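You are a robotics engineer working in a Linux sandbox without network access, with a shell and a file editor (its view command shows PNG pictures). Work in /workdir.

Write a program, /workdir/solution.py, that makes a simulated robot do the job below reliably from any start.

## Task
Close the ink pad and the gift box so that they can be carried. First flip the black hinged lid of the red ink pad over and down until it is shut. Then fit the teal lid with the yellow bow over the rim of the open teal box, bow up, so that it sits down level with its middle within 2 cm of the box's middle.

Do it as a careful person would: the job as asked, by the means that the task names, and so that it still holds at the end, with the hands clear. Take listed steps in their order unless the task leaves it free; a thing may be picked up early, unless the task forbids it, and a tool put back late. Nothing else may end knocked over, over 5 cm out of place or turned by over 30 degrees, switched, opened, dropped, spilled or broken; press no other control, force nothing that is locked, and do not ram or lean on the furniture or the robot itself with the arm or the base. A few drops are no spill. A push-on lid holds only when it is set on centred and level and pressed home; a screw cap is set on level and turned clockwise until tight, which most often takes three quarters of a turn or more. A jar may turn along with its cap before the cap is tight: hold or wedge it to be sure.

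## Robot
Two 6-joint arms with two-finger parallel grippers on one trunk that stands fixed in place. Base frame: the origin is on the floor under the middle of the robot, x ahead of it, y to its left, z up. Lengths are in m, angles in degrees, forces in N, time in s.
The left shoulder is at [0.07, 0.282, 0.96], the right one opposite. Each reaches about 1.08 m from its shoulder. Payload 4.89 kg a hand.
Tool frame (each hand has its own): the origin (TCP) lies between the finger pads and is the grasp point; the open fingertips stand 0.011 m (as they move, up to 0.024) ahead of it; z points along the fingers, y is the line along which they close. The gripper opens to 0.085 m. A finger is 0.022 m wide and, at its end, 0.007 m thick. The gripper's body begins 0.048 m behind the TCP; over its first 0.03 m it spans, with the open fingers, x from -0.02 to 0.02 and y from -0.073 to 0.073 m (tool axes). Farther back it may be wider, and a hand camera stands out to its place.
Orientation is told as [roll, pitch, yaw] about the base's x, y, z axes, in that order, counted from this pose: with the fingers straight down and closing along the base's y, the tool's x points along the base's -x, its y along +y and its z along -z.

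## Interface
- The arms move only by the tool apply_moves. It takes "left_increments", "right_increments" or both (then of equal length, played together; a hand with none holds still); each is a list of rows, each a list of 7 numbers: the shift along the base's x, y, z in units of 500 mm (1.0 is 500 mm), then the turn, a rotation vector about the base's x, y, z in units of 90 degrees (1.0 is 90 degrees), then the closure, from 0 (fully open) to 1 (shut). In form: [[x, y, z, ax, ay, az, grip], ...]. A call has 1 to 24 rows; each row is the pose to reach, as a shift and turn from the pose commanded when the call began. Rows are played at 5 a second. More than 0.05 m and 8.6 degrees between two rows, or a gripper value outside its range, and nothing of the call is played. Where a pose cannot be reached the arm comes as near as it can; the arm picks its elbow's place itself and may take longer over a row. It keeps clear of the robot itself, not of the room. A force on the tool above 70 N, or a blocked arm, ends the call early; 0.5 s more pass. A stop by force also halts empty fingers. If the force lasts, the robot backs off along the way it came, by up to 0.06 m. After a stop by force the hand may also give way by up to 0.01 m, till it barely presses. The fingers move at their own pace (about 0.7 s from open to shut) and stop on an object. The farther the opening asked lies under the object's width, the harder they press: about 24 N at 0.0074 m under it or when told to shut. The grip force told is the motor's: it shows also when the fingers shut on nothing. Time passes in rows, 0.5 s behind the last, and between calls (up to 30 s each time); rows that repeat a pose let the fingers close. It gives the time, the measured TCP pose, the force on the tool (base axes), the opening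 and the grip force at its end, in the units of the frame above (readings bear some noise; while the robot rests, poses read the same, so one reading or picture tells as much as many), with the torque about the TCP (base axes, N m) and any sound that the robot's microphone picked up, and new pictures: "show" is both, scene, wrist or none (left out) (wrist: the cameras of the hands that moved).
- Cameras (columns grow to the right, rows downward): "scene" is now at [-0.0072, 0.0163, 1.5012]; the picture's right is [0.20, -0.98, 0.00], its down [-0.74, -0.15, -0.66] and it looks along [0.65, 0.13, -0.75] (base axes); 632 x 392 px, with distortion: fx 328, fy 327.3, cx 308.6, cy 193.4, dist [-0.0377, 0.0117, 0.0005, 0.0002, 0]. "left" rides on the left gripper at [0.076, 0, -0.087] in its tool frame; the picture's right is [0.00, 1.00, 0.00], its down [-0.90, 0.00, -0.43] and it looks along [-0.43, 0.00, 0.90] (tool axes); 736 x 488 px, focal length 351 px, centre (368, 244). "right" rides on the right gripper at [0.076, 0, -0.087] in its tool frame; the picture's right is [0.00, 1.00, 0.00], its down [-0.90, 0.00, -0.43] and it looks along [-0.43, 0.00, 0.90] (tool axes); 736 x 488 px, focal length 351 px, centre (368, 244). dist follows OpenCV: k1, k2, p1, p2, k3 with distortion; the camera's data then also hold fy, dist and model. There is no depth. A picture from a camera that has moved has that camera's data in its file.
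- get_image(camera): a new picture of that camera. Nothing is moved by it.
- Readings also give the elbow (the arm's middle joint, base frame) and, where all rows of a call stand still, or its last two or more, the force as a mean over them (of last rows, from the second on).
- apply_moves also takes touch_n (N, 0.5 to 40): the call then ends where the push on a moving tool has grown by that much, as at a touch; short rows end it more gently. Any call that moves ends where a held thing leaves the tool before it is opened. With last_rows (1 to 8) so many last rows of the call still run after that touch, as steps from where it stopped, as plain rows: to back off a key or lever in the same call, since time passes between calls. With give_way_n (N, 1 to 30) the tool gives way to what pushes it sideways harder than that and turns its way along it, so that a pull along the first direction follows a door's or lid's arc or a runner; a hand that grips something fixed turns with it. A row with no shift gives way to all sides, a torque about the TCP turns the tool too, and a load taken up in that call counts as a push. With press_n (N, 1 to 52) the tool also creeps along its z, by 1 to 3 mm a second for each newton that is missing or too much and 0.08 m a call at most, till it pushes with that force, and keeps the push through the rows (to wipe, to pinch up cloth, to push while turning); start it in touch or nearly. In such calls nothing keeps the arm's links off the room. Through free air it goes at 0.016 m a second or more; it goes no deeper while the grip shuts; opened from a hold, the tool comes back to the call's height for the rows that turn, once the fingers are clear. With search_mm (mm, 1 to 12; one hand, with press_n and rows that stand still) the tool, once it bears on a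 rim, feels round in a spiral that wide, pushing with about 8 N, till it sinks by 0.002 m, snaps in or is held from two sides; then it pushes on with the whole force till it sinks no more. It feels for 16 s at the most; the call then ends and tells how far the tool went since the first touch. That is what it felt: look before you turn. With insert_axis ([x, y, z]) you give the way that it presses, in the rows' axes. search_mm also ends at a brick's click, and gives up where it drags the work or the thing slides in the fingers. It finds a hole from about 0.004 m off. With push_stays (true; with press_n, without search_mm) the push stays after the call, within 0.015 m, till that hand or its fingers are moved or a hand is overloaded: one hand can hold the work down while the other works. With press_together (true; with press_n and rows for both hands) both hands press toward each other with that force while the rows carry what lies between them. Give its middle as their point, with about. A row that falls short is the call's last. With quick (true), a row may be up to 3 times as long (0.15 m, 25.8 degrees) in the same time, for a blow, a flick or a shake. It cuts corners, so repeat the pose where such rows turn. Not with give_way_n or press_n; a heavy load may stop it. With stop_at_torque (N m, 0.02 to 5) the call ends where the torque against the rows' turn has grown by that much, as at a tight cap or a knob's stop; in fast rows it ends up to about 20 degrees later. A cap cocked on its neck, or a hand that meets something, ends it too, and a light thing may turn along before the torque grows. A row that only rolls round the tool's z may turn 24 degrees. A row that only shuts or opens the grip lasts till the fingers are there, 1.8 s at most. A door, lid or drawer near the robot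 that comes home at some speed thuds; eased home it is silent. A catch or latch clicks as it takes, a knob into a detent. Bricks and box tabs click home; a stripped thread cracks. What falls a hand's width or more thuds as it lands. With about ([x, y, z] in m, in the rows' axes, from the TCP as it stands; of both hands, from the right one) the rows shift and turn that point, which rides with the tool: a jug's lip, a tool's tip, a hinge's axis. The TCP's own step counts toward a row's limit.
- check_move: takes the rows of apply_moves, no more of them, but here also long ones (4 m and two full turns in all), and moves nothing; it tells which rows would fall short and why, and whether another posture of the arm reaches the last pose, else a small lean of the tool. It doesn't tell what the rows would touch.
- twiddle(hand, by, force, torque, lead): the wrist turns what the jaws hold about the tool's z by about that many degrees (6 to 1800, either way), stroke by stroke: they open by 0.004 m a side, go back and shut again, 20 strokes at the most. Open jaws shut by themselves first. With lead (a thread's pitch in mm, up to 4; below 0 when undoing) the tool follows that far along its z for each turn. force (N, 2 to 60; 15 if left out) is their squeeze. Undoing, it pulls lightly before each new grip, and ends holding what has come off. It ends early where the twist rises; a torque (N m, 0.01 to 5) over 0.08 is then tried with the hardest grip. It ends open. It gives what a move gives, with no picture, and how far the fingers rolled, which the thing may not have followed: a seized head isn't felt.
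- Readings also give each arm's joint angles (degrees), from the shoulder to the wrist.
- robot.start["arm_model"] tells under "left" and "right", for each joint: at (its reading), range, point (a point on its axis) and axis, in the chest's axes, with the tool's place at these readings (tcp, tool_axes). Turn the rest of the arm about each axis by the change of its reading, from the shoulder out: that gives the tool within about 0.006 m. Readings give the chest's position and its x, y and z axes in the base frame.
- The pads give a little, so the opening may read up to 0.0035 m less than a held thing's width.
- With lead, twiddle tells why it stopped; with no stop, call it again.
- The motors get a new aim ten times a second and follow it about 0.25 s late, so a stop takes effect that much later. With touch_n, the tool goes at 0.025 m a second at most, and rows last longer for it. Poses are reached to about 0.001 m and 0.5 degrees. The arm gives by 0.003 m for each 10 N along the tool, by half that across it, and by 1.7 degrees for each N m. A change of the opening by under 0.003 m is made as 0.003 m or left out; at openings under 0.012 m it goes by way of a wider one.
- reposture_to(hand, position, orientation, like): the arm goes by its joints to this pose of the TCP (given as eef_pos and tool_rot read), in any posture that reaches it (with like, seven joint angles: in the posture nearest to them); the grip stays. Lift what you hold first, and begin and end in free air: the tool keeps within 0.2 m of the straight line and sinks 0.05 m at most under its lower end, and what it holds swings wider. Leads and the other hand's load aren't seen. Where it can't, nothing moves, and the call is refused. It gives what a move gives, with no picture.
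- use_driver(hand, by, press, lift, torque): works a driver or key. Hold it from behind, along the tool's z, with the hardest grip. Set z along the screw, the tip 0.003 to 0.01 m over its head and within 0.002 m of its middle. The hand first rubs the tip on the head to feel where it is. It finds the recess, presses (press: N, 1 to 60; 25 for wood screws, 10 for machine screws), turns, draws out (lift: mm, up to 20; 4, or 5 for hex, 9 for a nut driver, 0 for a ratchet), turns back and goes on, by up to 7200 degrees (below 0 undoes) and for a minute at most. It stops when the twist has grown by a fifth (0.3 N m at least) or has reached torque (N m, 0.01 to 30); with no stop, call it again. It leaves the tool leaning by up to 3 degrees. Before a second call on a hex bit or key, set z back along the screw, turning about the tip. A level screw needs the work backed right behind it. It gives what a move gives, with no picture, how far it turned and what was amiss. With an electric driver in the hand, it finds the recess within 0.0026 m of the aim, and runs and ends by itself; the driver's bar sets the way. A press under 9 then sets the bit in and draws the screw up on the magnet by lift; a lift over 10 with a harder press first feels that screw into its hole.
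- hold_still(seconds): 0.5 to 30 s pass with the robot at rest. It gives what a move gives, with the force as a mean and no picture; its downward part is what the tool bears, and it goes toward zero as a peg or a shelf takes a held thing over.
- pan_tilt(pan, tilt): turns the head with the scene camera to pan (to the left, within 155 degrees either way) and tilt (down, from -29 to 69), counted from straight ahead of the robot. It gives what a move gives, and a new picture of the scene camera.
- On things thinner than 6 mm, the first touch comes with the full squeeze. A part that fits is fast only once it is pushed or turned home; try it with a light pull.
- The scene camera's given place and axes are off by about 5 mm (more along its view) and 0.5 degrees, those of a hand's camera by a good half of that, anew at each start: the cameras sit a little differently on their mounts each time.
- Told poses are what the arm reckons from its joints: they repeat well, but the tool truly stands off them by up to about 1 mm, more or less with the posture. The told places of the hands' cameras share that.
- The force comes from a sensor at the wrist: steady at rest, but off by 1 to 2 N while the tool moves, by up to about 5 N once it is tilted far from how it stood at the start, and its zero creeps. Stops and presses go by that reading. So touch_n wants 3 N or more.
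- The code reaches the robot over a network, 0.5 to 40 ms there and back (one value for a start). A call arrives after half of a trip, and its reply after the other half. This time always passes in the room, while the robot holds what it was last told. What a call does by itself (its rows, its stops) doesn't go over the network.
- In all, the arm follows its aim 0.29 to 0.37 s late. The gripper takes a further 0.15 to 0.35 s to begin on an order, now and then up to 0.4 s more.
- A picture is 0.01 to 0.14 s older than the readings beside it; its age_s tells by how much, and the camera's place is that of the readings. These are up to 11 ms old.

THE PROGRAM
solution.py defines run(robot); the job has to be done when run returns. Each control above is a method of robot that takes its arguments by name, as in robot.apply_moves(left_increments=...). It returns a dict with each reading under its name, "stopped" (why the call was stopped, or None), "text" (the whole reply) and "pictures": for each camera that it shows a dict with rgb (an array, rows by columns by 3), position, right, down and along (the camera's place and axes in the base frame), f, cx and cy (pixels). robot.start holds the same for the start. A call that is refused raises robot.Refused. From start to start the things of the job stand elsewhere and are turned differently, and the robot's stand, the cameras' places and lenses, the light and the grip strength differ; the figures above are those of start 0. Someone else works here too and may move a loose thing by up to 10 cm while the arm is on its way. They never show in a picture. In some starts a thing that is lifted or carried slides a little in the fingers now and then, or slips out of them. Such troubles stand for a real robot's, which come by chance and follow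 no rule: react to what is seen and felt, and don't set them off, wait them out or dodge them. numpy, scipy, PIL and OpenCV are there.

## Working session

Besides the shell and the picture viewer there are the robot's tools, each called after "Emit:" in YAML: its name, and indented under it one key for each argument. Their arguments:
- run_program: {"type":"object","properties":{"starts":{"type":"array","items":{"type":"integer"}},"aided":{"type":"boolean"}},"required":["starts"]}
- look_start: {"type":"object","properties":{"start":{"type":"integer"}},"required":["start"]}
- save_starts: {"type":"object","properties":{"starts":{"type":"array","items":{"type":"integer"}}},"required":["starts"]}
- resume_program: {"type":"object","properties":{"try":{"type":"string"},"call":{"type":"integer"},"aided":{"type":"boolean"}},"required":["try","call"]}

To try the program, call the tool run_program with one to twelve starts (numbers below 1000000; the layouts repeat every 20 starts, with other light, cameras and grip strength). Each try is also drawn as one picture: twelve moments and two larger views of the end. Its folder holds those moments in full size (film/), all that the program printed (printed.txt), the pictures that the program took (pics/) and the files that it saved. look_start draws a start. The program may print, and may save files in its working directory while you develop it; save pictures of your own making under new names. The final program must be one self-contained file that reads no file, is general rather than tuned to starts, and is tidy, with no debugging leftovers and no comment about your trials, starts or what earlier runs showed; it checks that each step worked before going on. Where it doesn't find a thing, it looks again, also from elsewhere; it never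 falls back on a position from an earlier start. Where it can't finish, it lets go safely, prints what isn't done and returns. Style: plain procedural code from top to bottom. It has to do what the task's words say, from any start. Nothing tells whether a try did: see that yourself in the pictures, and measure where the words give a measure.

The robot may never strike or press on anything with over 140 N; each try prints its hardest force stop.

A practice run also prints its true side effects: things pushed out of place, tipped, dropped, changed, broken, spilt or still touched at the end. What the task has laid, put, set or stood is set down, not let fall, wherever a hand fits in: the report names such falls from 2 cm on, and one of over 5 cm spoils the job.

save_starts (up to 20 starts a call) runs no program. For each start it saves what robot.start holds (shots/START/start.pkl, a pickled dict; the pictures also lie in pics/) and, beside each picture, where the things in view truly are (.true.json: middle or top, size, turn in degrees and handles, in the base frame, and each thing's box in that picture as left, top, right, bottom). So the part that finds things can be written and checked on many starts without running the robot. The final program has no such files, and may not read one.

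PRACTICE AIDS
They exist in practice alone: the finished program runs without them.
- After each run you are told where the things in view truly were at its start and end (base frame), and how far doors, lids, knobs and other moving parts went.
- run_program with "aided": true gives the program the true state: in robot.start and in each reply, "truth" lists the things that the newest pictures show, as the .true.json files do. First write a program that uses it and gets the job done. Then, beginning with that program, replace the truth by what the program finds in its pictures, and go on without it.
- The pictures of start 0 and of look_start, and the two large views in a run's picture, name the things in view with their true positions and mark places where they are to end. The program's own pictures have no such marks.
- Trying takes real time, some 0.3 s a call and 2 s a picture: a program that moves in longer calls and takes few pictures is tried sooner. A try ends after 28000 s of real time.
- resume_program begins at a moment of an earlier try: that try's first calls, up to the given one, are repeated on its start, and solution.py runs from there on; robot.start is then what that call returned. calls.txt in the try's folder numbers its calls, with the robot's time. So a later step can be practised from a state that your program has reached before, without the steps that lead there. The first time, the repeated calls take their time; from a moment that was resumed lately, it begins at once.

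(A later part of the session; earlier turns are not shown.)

```bash
cd /workdir && cmp solution.py dev/final_v4.py && echo same && ls runs | tail -12 && cat runs/028_start70002/printed.txt && ls runs/028_start70002
```

```text
same
027_start385
027_start405
028_start70000
028_start70001
028_start70002
028_start70003
028_start70004
028_start70005
028_start70006
028_start70007
028_start70008
028_start70009
Done: the ink pad is shut and the lid sits level on the gift box.
calls.txt
film
film.png
pics
printed.txt
solution.py
```

View /workdir/runs/028_start70002/film.png

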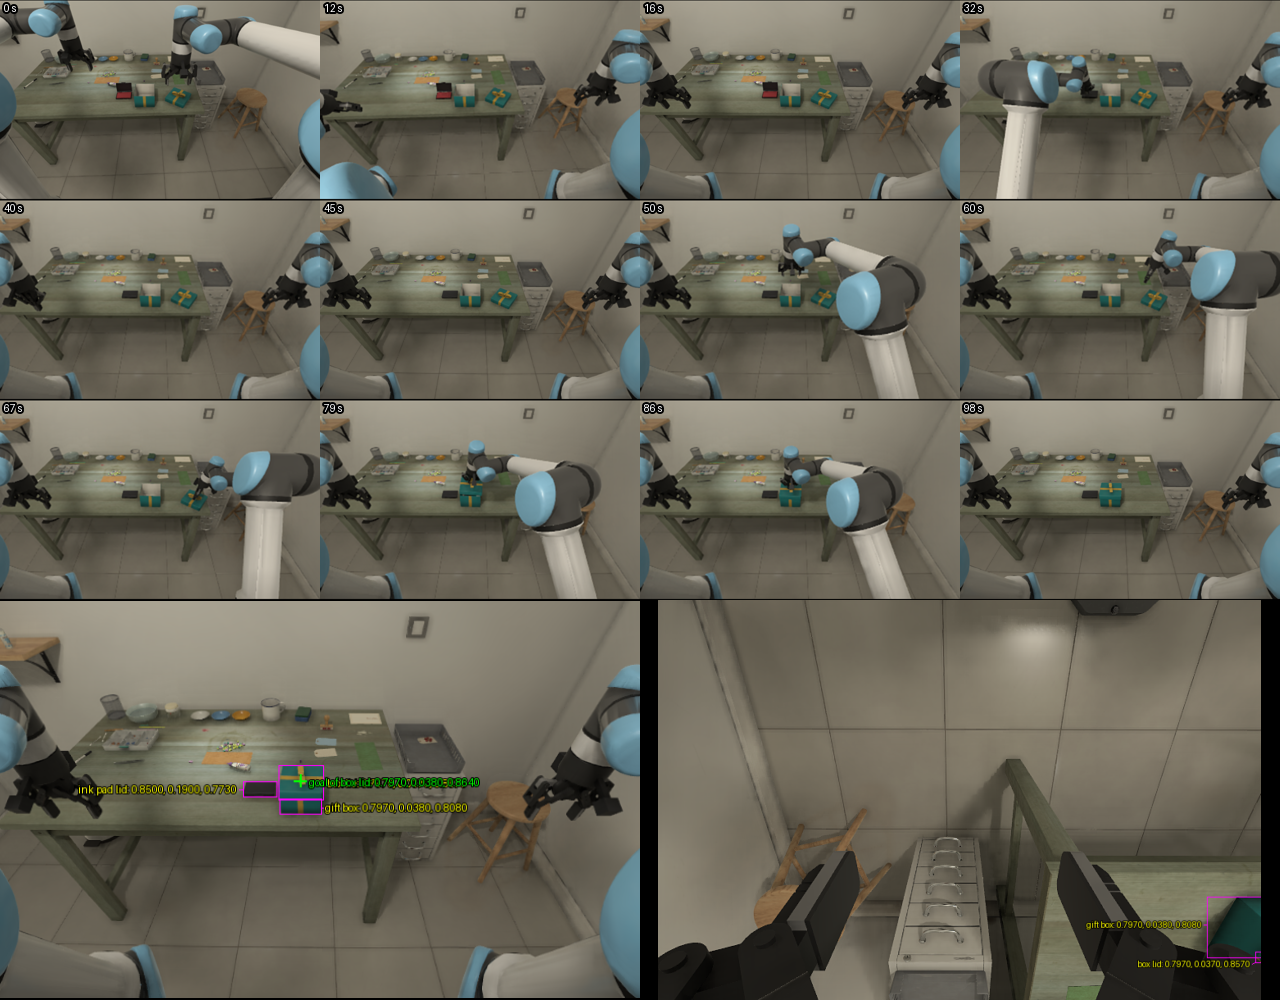

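Emit:
run_program:
  starts: [70010,70011,70012,70013,70014,70015,70016,70017,70018,70019]

```text
start 70010: the program ran to its end; ended at 95 s after 57 calls; force stops 0; side effects: none; picture: runs/029_start70010/film.png
truly, at the start (base frame, m): ink pad lid middle [0.898, 0.24, 0.803], turned to 100.3 degrees (shut 0.0, open 180.0); box lid middle [0.848, -0.148, 0.786], turned 133.0 degrees; gift box middle [0.896, 0.07, 0.808], turned 120.0 degrees; ink pad middle [0.852, 0.24, 0.766], turned -90.0 degrees
truly, at the end (base frame, m): ink pad lid middle [0.85, 0.24, 0.773], turned to -0.0 degrees (shut 0.0, open 180.0); box lid middle [0.896, 0.07, 0.857], turned 121.0 degrees; gift box middle [0.897, 0.07, 0.808], turned 121.0 degrees
truly, parts that move: ink pad lid turns from 0 (shut) to 180 (open) degrees: 100.3 at the start, -0 to 100.3 on the way, -0 at the end; orange envelope end turns from 0 (shut) to 70 (open) degrees: -0.6 at the start, -0.6 to -0.6 on the way, -0.6 at the end; orange envelope end turns from 0 (shut) to 70 (open) degrees: 0.1 at the start, 0.1 to 0.1 on the way, 0.1 at the end; orange envelope end turns from 0 (shut) to 70 (open) degrees: -0.6 at the start, -0.6 to -0.6 on the way, -0.6 at the end; orange envelope flap turns from 0 (shut) to 178 (open) degrees: -0 at the start, -0 to -0 on the way, -0 at the end; green envelope end turns from 0 (shut) to 70 (open) degrees: 0.1 at the start, 0.1 to 0.1 on the way, 0.1 at the end; green envelope end turns from 0 (shut) to 70 (open) degrees: 0.1 at the start, 0.1 to 0.1 on the way, 0.1 at the end; green envelope end turns from 0 (shut) to 70 (open) degrees: -0.6 at the start, -0.6 to -0.6 on the way, -0.6 at the end
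Done: the ink pad is shut and the lid sits level on the gift box.

start 70011: the program ran to its end; ended at 97 s after 57 calls; force stops 0; side effects: none; picture: runs/029_start70011/film.png
truly, at the start (base frame, m): ink pad lid middle [0.898, 0.19, 0.803], turned to 100.3 degrees (shut 0.0, open 180.0); box lid middle [0.84, -0.253, 0.786], turned -136.0 degrees; gift box middle [0.838, 0.015, 0.808], turned 50.0 degrees
truly, at the end (base frame, m): ink pad lid middle [0.85, 0.19, 0.773], turned to -0.0 degrees (shut 0.0, open 180.0); box lid middle [0.838, 0.013, 0.857], turned -130.0 degrees; gift box middle [0.839, 0.014, 0.808], turned 50.0 degrees
truly, parts that move: ink pad lid turns from 0 (shut) to 180 (open) degrees: 100.3 at the start, -0 to 100.3 on the way, -0 at the end; orange envelope end turns from 0 (shut) to 70 (open) degrees: -0.6 at the start, -0.6 to -0.6 on the way, -0.6 at the end; orange envelope end turns from 0 (shut) to 70 (open) degrees: 0.1 at the start, 0.1 to 0.1 on the way, 0.1 at the end; orange envelope flap turns from 0 (shut) to 178 (open) degrees: -0 at the start, -0 to -0 on the way, -0 at the end; orange envelope end turns from 0 (shut) to 70 (open) degrees: -0.6 at the start, -0.6 to -0.6 on the way, -0.6 at the end; green envelope end turns from 0 (shut) to 70 (open) degrees: 0.1 at the start, 0.1 to 0.1 on the way, 0.1 at the end; green envelope end turns from 0 (shut) to 70 (open) degrees: 0.1 at the start, 0.1 to 0.1 on the way, 0.1 at the end; green envelope end turns from 0 (shut) to 70 (open) degrees: -0.6 at the start, -0.6 to -0.6 on the way, -0.6 at the end
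Done: the ink pad is shut and the lid sits level on the gift box.

start 70012: the program ran to its end; ended at 91 s after 52 calls; force stops 0; side effects: none; picture: runs/029_start70012/film.png
truly, at the start (base frame, m): ink pad lid middle [0.848, 0.19, 0.803], turned to 100.3 degrees (shut 0.0, open 180.0); box lid middle [0.729, -0.211, 0.786], turned -168.0 degrees; gift box middle [0.908, -0.058, 0.808], turned 179.0 degrees; ink pad middle [0.802, 0.19, 0.766], turned -90.0 degrees
truly, at the end (base frame, m): ink pad lid middle [0.8, 0.19, 0.773], turned to -0.0 degrees (shut 0.0, open 180.0); box lid middle [0.907, -0.058, 0.857], turned 179.0 degrees; gift box middle [0.908, -0.058, 0.808], turned 179.0 degrees
truly, parts that move: ink pad lid turns from 0 (shut) to 180 (open) degrees: 100.3 at the start, -0 to 100.3 on the way, -0 at the end; orange envelope end turns from 0 (shut) to 70 (open) degrees: -0.6 at the start, -0.6 to -0.6 on the way, -0.6 at the end; orange envelope end turns from 0 (shut) to 70 (open) degrees: 0.1 at the start, 0.1 to 0.1 on the way, 0.1 at the end; orange envelope flap turns from 0 (shut) to 178 (open) degrees: -0 at the start, -0 to -0 on the way, -0 at the end; orange envelope end turns from 0 (shut) to 70 (open) degrees: -0.6 at the start, -0.6 to -0.6 on the way, -0.6 at the end; green envelope end turns from 0 (shut) to 70 (open) degrees: 0.1 at the start, 0.1 to 0.1 on the way, 0.1 at the end; green envelope end turns from 0 (shut) to 70 (open) degrees: -0.6 at the start, -0.6 to -0.6 on the way, -0.6 at the end
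Done: the ink pad is shut and the lid sits level on the gift box.

start 70013: the program ran to its end; ended at 94 s after 52 calls; force stops 0; side effects: none; picture: runs/029_start70013/film.png
truly, at the start (base frame, m): ink pad lid middle [0.898, 0.19, 0.803], turned to 100.3 degrees (shut 0.0, open 180.0); box lid middle [0.799, -0.225, 0.786], turned -60.0 degrees; gift box middle [0.84, -0.022, 0.808], turned 138.0 degrees; ink pad middle [0.852, 0.19, 0.766], turned -90.0 degrees
truly, at the end (base frame, m): ink pad lid middle [0.85, 0.19, 0.773], turned to -0.0 degrees (shut 0.0, open 180.0); box lid middle [0.839, -0.023, 0.857], turned 49.0 degrees; gift box middle [0.839, -0.023, 0.808], turned 139.0 degrees
truly, parts that move: ink pad lid turns from 0 (shut) to 180 (open) degrees: 100.3 at the start, -0 to 100.3 on the way, -0 at the end; orange envelope end turns from 0 (shut) to 70 (open) degrees: -0.6 at the start, -0.6 to -0.6 on the way, -0.6 at the end; orange envelope end turns from 0 (shut) to 70 (open) degrees: 0.1 at the start, 0.1 to 0.1 on the way, 0.1 at the end; orange envelope end turns from 0 (shut) to 70 (open) degrees: -0.6 at the start, -0.6 to -0.6 on the way, -0.6 at the end; orange envelope flap turns from 0 (shut) to 178 (open) degrees: -0 at the start, -0 to -0 on the way, -0 at the end; green envelope end turns from 0 (shut) to 70 (open) degrees: 0.1 at the start, 0.1 to 0.1 on the way, 0.1 at the end; green envelope end turns from 0 (shut) to 70 (open) degrees: -0.6 at the start, -0.6 to -0.6 on the way, -0.6 at the end
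Done: the ink pad is shut and the lid sits level on the gift box.

start 70014: the program ran to its end; ended at 98 s after 57 calls; force stops 0; side effects: none; picture: runs/029_start70014/film.png
truly, at the start (base frame, m): ink pad lid middle [0.848, 0.14, 0.803], turned to 100.3 degrees (shut 0.0, open 180.0); box lid middle [0.788, -0.325, 0.786], turned -72.0 degrees; gift box middle [0.694, -0.072, 0.808], turned -15.0 degrees; ink pad middle [0.802, 0.14, 0.766], turned -90.0 degrees
truly, at the end (base frame, m): ink pad lid middle [0.8, 0.14, 0.773], turned to -0.0 degrees (shut 0.0, open 180.0); box lid middle [0.694, -0.073, 0.857], turned -15.0 degrees; gift box middle [0.694, -0.072, 0.808], turned -15.0 degrees
truly, parts that move: ink pad lid turns from 0 (shut) to 180 (open) degrees: 100.3 at the start, -0 to 100.3 on the way, -0 at the end; orange envelope end turns from 0 (shut) to 70 (open) degrees: -0.6 at the start, -0.6 to -0.6 on the way, -0.6 at the end; orange envelope end turns from 0 (shut) to 70 (open) degrees: 0.1 at the start, 0.1 to 0.1 on the way, 0.1 at the end; orange envelope flap turns from 0 (shut) to 178 (open) degrees: -0 at the start, -0 to -0 on the way, -0 at the end; orange envelope end turns from 0 (shut) to 70 (open) degrees: -0.6 at the start, -0.6 to -0.6 on the way, -0.6 at the end; green envelope end turns from 0 (shut) to 70 (open) degrees: 0.1 at the start, 0.1 to 0.1 on the way, 0.1 at the end; green envelope end turns from 0 (shut) to 70 (open) degrees: 0.1 at the start, 0.1 to 0.1 on the way, 0.1 at the end; green envelope end turns from 0 (shut) to 70 (open) degrees: -0.6 at the start, -0.6 to -0.6 on the way, -0.6 at the end
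Done: the ink pad is shut and the lid sits level on the gift box.

start 70015: the program ran to its end; ended at 93 s after 52 calls; force stops 0; side effects: none; picture: runs/029_start70015/film.png
truly, at the start (base frame, m): ink pad lid middle [0.898, 0.19, 0.803], turned to 100.3 degrees (shut 0.0, open 180.0); box lid middle [0.874, -0.24, 0.786], turned -152.0 degrees; gift box middle [0.826, 0.003, 0.808], turned -135.0 degrees; ink pad middle [0.852, 0.19, 0.766], turned -90.0 degrees
truly, at the end (base frame, m): ink pad lid middle [0.85, 0.19, 0.773], turned to -0.0 degrees (shut 0.0, open 180.0); box lid middle [0.826, 0.002, 0.857], turned -134.0 degrees; gift box middle [0.827, 0.003, 0.808], turned -134.0 degrees
truly, parts that move: ink pad lid turns from 0 (shut) to 180 (open) degrees: 100.3 at the start, -0 to 100.3 on the way, -0 at the end; orange envelope end turns from 0 (shut) to 70 (open) degrees: -0.6 at the start, -0.6 to -0.6 on the way, -0.6 at the end; orange envelope end turns from 0 (shut) to 70 (open) degrees: 0.1 at the start, 0.1 to 0.1 on the way, 0.1 at the end; orange envelope end turns from 0 (shut) to 70 (open) degrees: -0.6 at the start, -0.6 to -0.6 on the way, -0.6 at the end; orange envelope flap turns from 0 (shut) to 178 (open) degrees: -0 at the start, -0 to -0 on the way, -0 at the end; green envelope end turns from 0 (shut) to 70 (open) degrees: 0.1 at the start, 0.1 to 0.1 on the way, 0.1 at the end; green envelope end turns from 0 (shut) to 70 (open) degrees: 0.1 at the start, 0.1 to 0.1 on the way, 0.1 at the end; green envelope end turns from 0 (shut) to 70 (open) degrees: -0.6 at the start, -0.6 to -0.6 on the way, -0.6 at the end
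Done: the ink pad is shut and the lid sits level on the gift box.

start 70016: the program ran to its end; ended at 90 s after 52 calls; force stops 0; side effects: none; picture: runs/029_start70016/film.png
truly, at the start (base frame, m): ink pad lid middle [0.898, 0.19, 0.803], turned to 100.3 degrees (shut 0.0, open 180.0); box lid middle [0.875, -0.27, 0.786], turned 2.0 degrees; gift box middle [0.833, 0.011, 0.808], turned -113.0 degrees; ink pad middle [0.852, 0.19, 0.766], turned -90.0 degrees
truly, at the end (base frame, m): ink pad lid middle [0.85, 0.19, 0.773], turned to -0.0 degrees (shut 0.0, open 180.0); box lid middle [0.833, 0.012, 0.857], turned -23.0 degrees; gift box middle [0.834, 0.011, 0.808], turned -113.0 degrees
truly, parts that move: ink pad lid turns from 0 (shut) to 180 (open) degrees: 100.3 at the start, -0 to 100.3 on the way, -0 at the end; orange envelope end turns from 0 (shut) to 70 (open) degrees: -0.6 at the start, -0.6 to -0.6 on the way, -0.6 at the end; orange envelope end turns from 0 (shut) to 70 (open) degrees: 0.1 at the start, 0.1 to 0.1 on the way, 0.1 at the end; orange envelope end turns from 0 (shut) to 70 (open) degrees: -0.6 at the start, -0.6 to -0.6 on the way, -0.6 at the end; orange envelope flap turns from 0 (shut) to 178 (open) degrees: -0 at the start, -0 to -0 on the way, -0 at the end; green envelope end turns from 0 (shut) to 70 (open) degrees: 0.1 at the start, 0.1 to 0.1 on the way, 0.1 at the end; green envelope end turns from 0 (shut) to 70 (open) degrees: 0.1 at the start, 0.1 to 0.1 on the way, 0.1 at the end; green envelope end turns from 0 (shut) to 70 (open) degrees: -0.6 at the start, -0.6 to -0.6 on the way, -0.6 at the end
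Done: the ink pad is shut and the lid sits level on the gift box.

start 70017: the program ran to its end; ended at 90 s after 52 calls; force stops 0; side effects: none; picture: runs/029_start70017/film.png
truly, at the start (base frame, m): ink pad lid middle [0.848, 0.24, 0.803], turned to 100.3 degrees (shut 0.0, open 180.0); box lid middle [0.778, -0.21, 0.786], turned -163.0 degrees; gift box middle [0.76, -0.015, 0.808], turned 3.0 degrees; ink pad middle [0.802, 0.24, 0.766], turned -90.0 degrees
truly, at the end (base frame, m): ink pad lid middle [0.8, 0.24, 0.773], turned to -0.0 degrees (shut 0.0, open 180.0); box lid middle [0.759, -0.016, 0.857], turned -177.0 degrees; gift box middle [0.76, -0.015, 0.808], turned 3.0 degrees
truly, parts that move: ink pad lid turns from 0 (shut) to 180 (open) degrees: 100.3 at the start, -0 to 100.3 on the way, -0 at the end; orange envelope end turns from 0 (shut) to 70 (open) degrees: -0.6 at the start, -0.6 to -0.6 on the way, -0.6 at the end; orange envelope end turns from 0 (shut) to 70 (open) degrees: 0.1 at the start, 0.1 to 0.1 on the way, 0.1 at the end; orange envelope flap turns from 0 (shut) to 178 (open) degrees: -0 at the start, -0 to -0 on the way, -0 at the end; orange envelope end turns from 0 (shut) to 70 (open) degrees: -0.6 at the start, -0.6 to -0.6 on the way, -0.6 at the end; green envelope end turns from 0 (shut) to 70 (open) degrees: 0.1 at the start, 0.1 to 0.1 on the way, 0.1 at the end; green envelope end turns from 0 (shut) to 70 (open) degrees: 0.1 at the start, 0.1 to 0.1 on the way, 0.1 at the end; green envelope end turns from 0 (shut) to 70 (open) degrees: -0.6 at the start, -0.6 to -0.6 on the way, -0.6 at the end
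Done: the ink pad is shut and the lid sits level on the gift box.

start 70018: the program ran to its end; ended at 87 s after 52 calls; force stops 0; side effects: none; picture: runs/029_start70018/film.png
truly, at the start (base frame, m): ink pad lid middle [0.848, 0.24, 0.803], turned to 100.3 degrees (shut 0.0, open 180.0); box lid middle [0.78, -0.224, 0.786], turned 41.0 degrees; gift box middle [0.729, -0.015, 0.808], turned 9.0 degrees
truly, at the end (base frame, m): ink pad lid middle [0.8, 0.24, 0.773], turned to -0.0 degrees (shut 0.0, open 180.0); box lid middle [0.727, -0.015, 0.857], turned 9.0 degrees; gift box middle [0.728, -0.014, 0.808], turned 9.0 degrees
truly, parts that move: ink pad lid turns from 0 (shut) to 180 (open) degrees: 100.3 at the start, -0 to 100.3 on the way, -0 at the end; orange envelope end turns from 0 (shut) to 70 (open) degrees: -0.6 at the start, -0.6 to -0.6 on the way, -0.6 at the end; orange envelope end turns from 0 (shut) to 70 (open) degrees: 0.1 at the start, 0.1 to 0.1 on the way, 0.1 at the end; orange envelope end turns from 0 (shut) to 70 (open) degrees: -0.6 at the start, -0.6 to -0.6 on the way, -0.6 at the end; orange envelope flap turns from 0 (shut) to 178 (open) degrees: -0 at the start, -0 to -0 on the way, -0 at the end; green envelope end turns from 0 (shut) to 70 (open) degrees: 0.1 at the start, 0.1 to 0.1 on the way, 0.1 at the end; green envelope end turns from 0 (shut) to 70 (open) degrees: 0.1 at the start, 0.1 to 0.1 on the way, 0.1 at the end; green envelope end turns from 0 (shut) to 70 (open) degrees: -0.6 at the start, -0.6 to -0.6 on the way, -0.6 at the end
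Done: the ink pad is shut and the lid sits level on the gift box.

start 70019: the program ran to its end; ended at 89 s after 52 calls; force stops 0; side effects: none; picture: runs/029_start70019/film.png
truly, at the start (base frame, m): ink pad lid middle [0.848, 0.19, 0.803], turned to 100.3 degrees (shut 0.0, open 180.0); box lid middle [0.685, -0.149, 0.786], turned 89.0 degrees; gift box middle [0.874, -0.055, 0.808], turned 17.0 degrees; green envelope end middle [0.946, -0.229, 0.76], turned to 0.1 degrees (shut 0.0, open 70.0); ink pad middle [0.802, 0.19, 0.766], turned -90.0 degrees
truly, at the end (base frame, m): ink pad lid middle [0.8, 0.19, 0.773], turned to -0.0 degrees (shut 0.0, open 180.0); box lid middle [0.873, -0.056, 0.857], turned 17.0 degrees; gift box middle [0.874, -0.056, 0.808], turned 17.0 degrees
truly, parts that move: ink pad lid turns from 0 (shut) to 180 (open) degrees: 100.3 at the start, -0 to 100.3 on the way, -0 at the end; green envelope end turns from 0 (shut) to 70 (open) degrees: 0.1 at the start, 0.1 to 0.1 on the way, 0.1 at the end; orange envelope end turns from 0 (shut) to 70 (open) degrees: -0.6 at the start, -0.6 to -0.6 on the way, -0.6 at the end; orange envelope end turns from 0 (shut) to 70 (open) degrees: 0.1 at the start, 0.1 to 0.1 on the way, 0.1 at the end; orange envelope flap turns from 0 (shut) to 178 (open) degrees: -0 at the start, -0 to -0 on the way, -0 at the end; orange envelope end turns from 0 (shut) to 70 (open) degrees: -0.6 at the start, -0.6 to -0.6 on the way, -0.6 at the end; green envelope end turns from 0 (shut) to 70 (open) degrees: 0.1 at the start, 0.1 to 0.1 on the way, 0.1 at the end; green envelope end turns from 0 (shut) to 70 (open) degrees: -0.6 at the start, -0.6 to -0.6 on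 the way, -0.6 at the end
Done: the ink pad is shut and the lid sits level on the gift box.
```

```bash
cd /workdir && cut -c1-150 runs/029_start70010/calls.txt | sed -n 18,60p; echo ------; cut -c1-150 runs/029_start70012/calls.txt | sed -n 18,60p; cat runs/02[89]_start*/printed.txt | sort | uniq -c; cmp solution.py runs/029_start70019/solution.py && echo same
```

```text
18 29.7 s apply_moves
19 31.5 s apply_moves
20 33.5 s apply_moves
21 33.5 s get_image
22 38.0 s apply_moves
23 40.4 s apply_moves
24 41.4 s pan_tilt
25 42.6 s pan_tilt
26 47.4 s apply_moves
27 47.4 s get_image
28 49.0 s apply_moves
29 49.0 s get_image
30 52.3 s apply_moves
31 52.3 s get_image
32 53.8 s apply_moves
33 55.6 s apply_moves
34 55.6 s get_image
35 57.4 s apply_moves
36 57.4 s get_image
37 60.1 s apply_moves
38 61.9 s apply_moves
39 61.9 s get_image
40 64.5 s apply_moves
41 66.5 s apply_moves
42 66.5 s get_image
43 68.8 s apply_moves
44 68.8 s get_image
45 70.1 s apply_moves
46 73.7 s apply_moves
47 73.7 s get_image
48 75.7 s apply_moves
49 75.7 s get_image
50 80.1 s apply_moves
51 83.3 s apply_moves
52 83.3 s get_image
53 86.0 s apply_moves
54 88.0 s apply_moves
55 88.0 s get_image
56 93.2 s apply_moves
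57 95.2 s apply_moves
------
18 30.4 s apply_moves
19 32.1 s apply_moves
20 34.2 s apply_moves
21 34.2 s get_image
22 38.7 s apply_moves
23 41.2 s apply_moves
24 42.2 s pan_tilt
25 43.6 s pan_tilt
26 48.9 s apply_moves
27 48.9 s get_image
28 50.7 s apply_moves
29 50.8 s get_image
30 54.2 s apply_moves
31 54.2 s get_image
32 55.7 s apply_moves
33 57.5 s apply_moves
34 57.6 s get_image
35 60.1 s apply_moves
36 62.1 s apply_moves
37 62.2 s get_image
38 64.7 s apply_moves
39 64.7 s get_image
40 66.0 s apply_moves
41 69.0 s apply_moves
42 69.1 s get_image
43 71.2 s apply_moves
44 71.2 s get_image
45 75.5 s apply_moves
46 78.4 s apply_moves
47 78.4 s get_image
48 80.9 s apply_moves
49 83.0 s apply_moves
50 83.0 s get_image
51 88.5 s apply_moves
52 90.6 s apply_moves
     20 Done: the ink pad is shut and the lid sits level on the gift box.
same
```

View /workdir/runs/029_start70014/film.png

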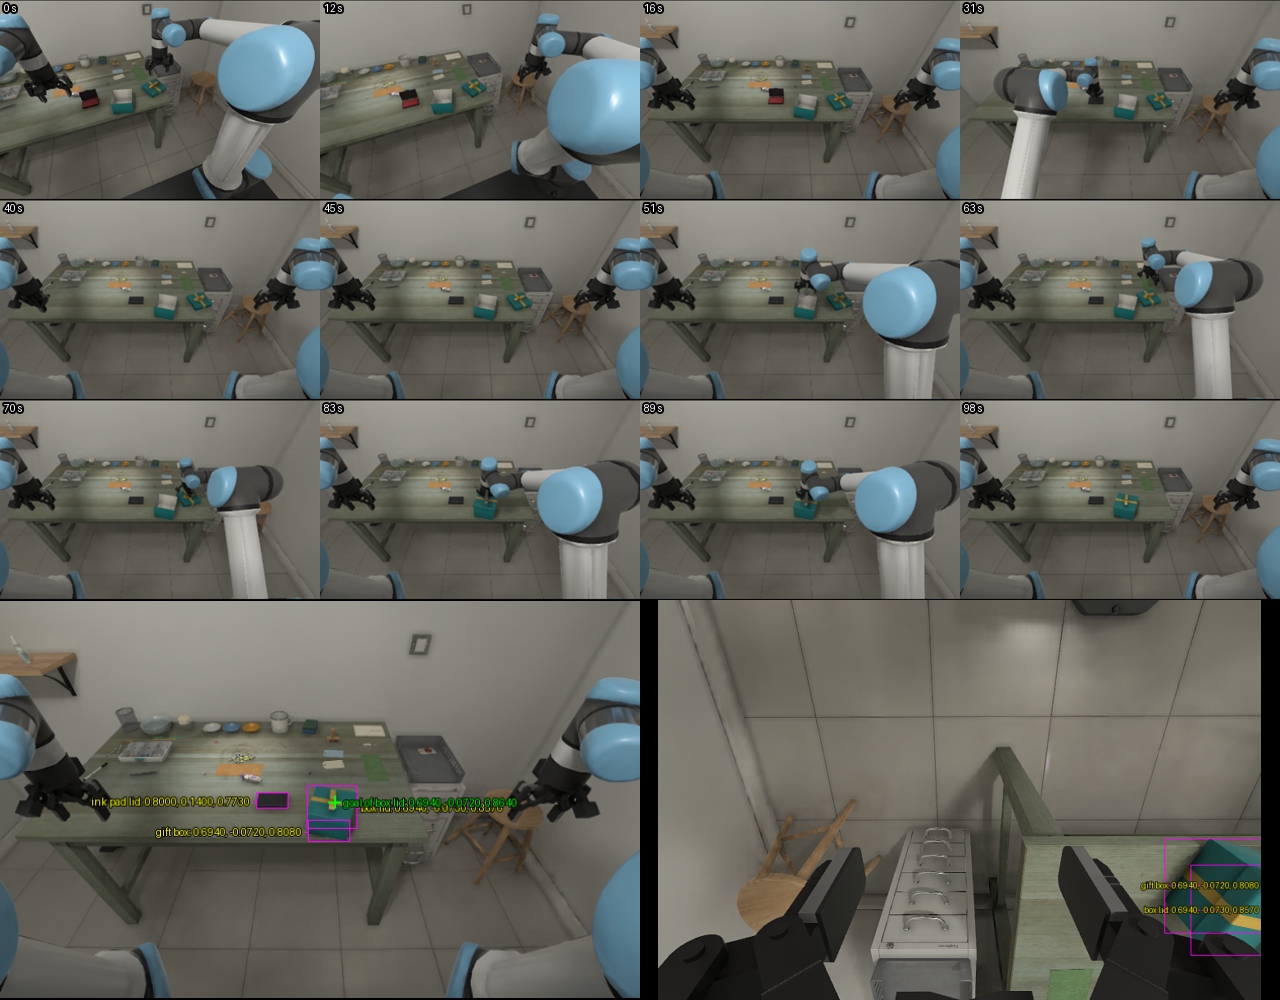

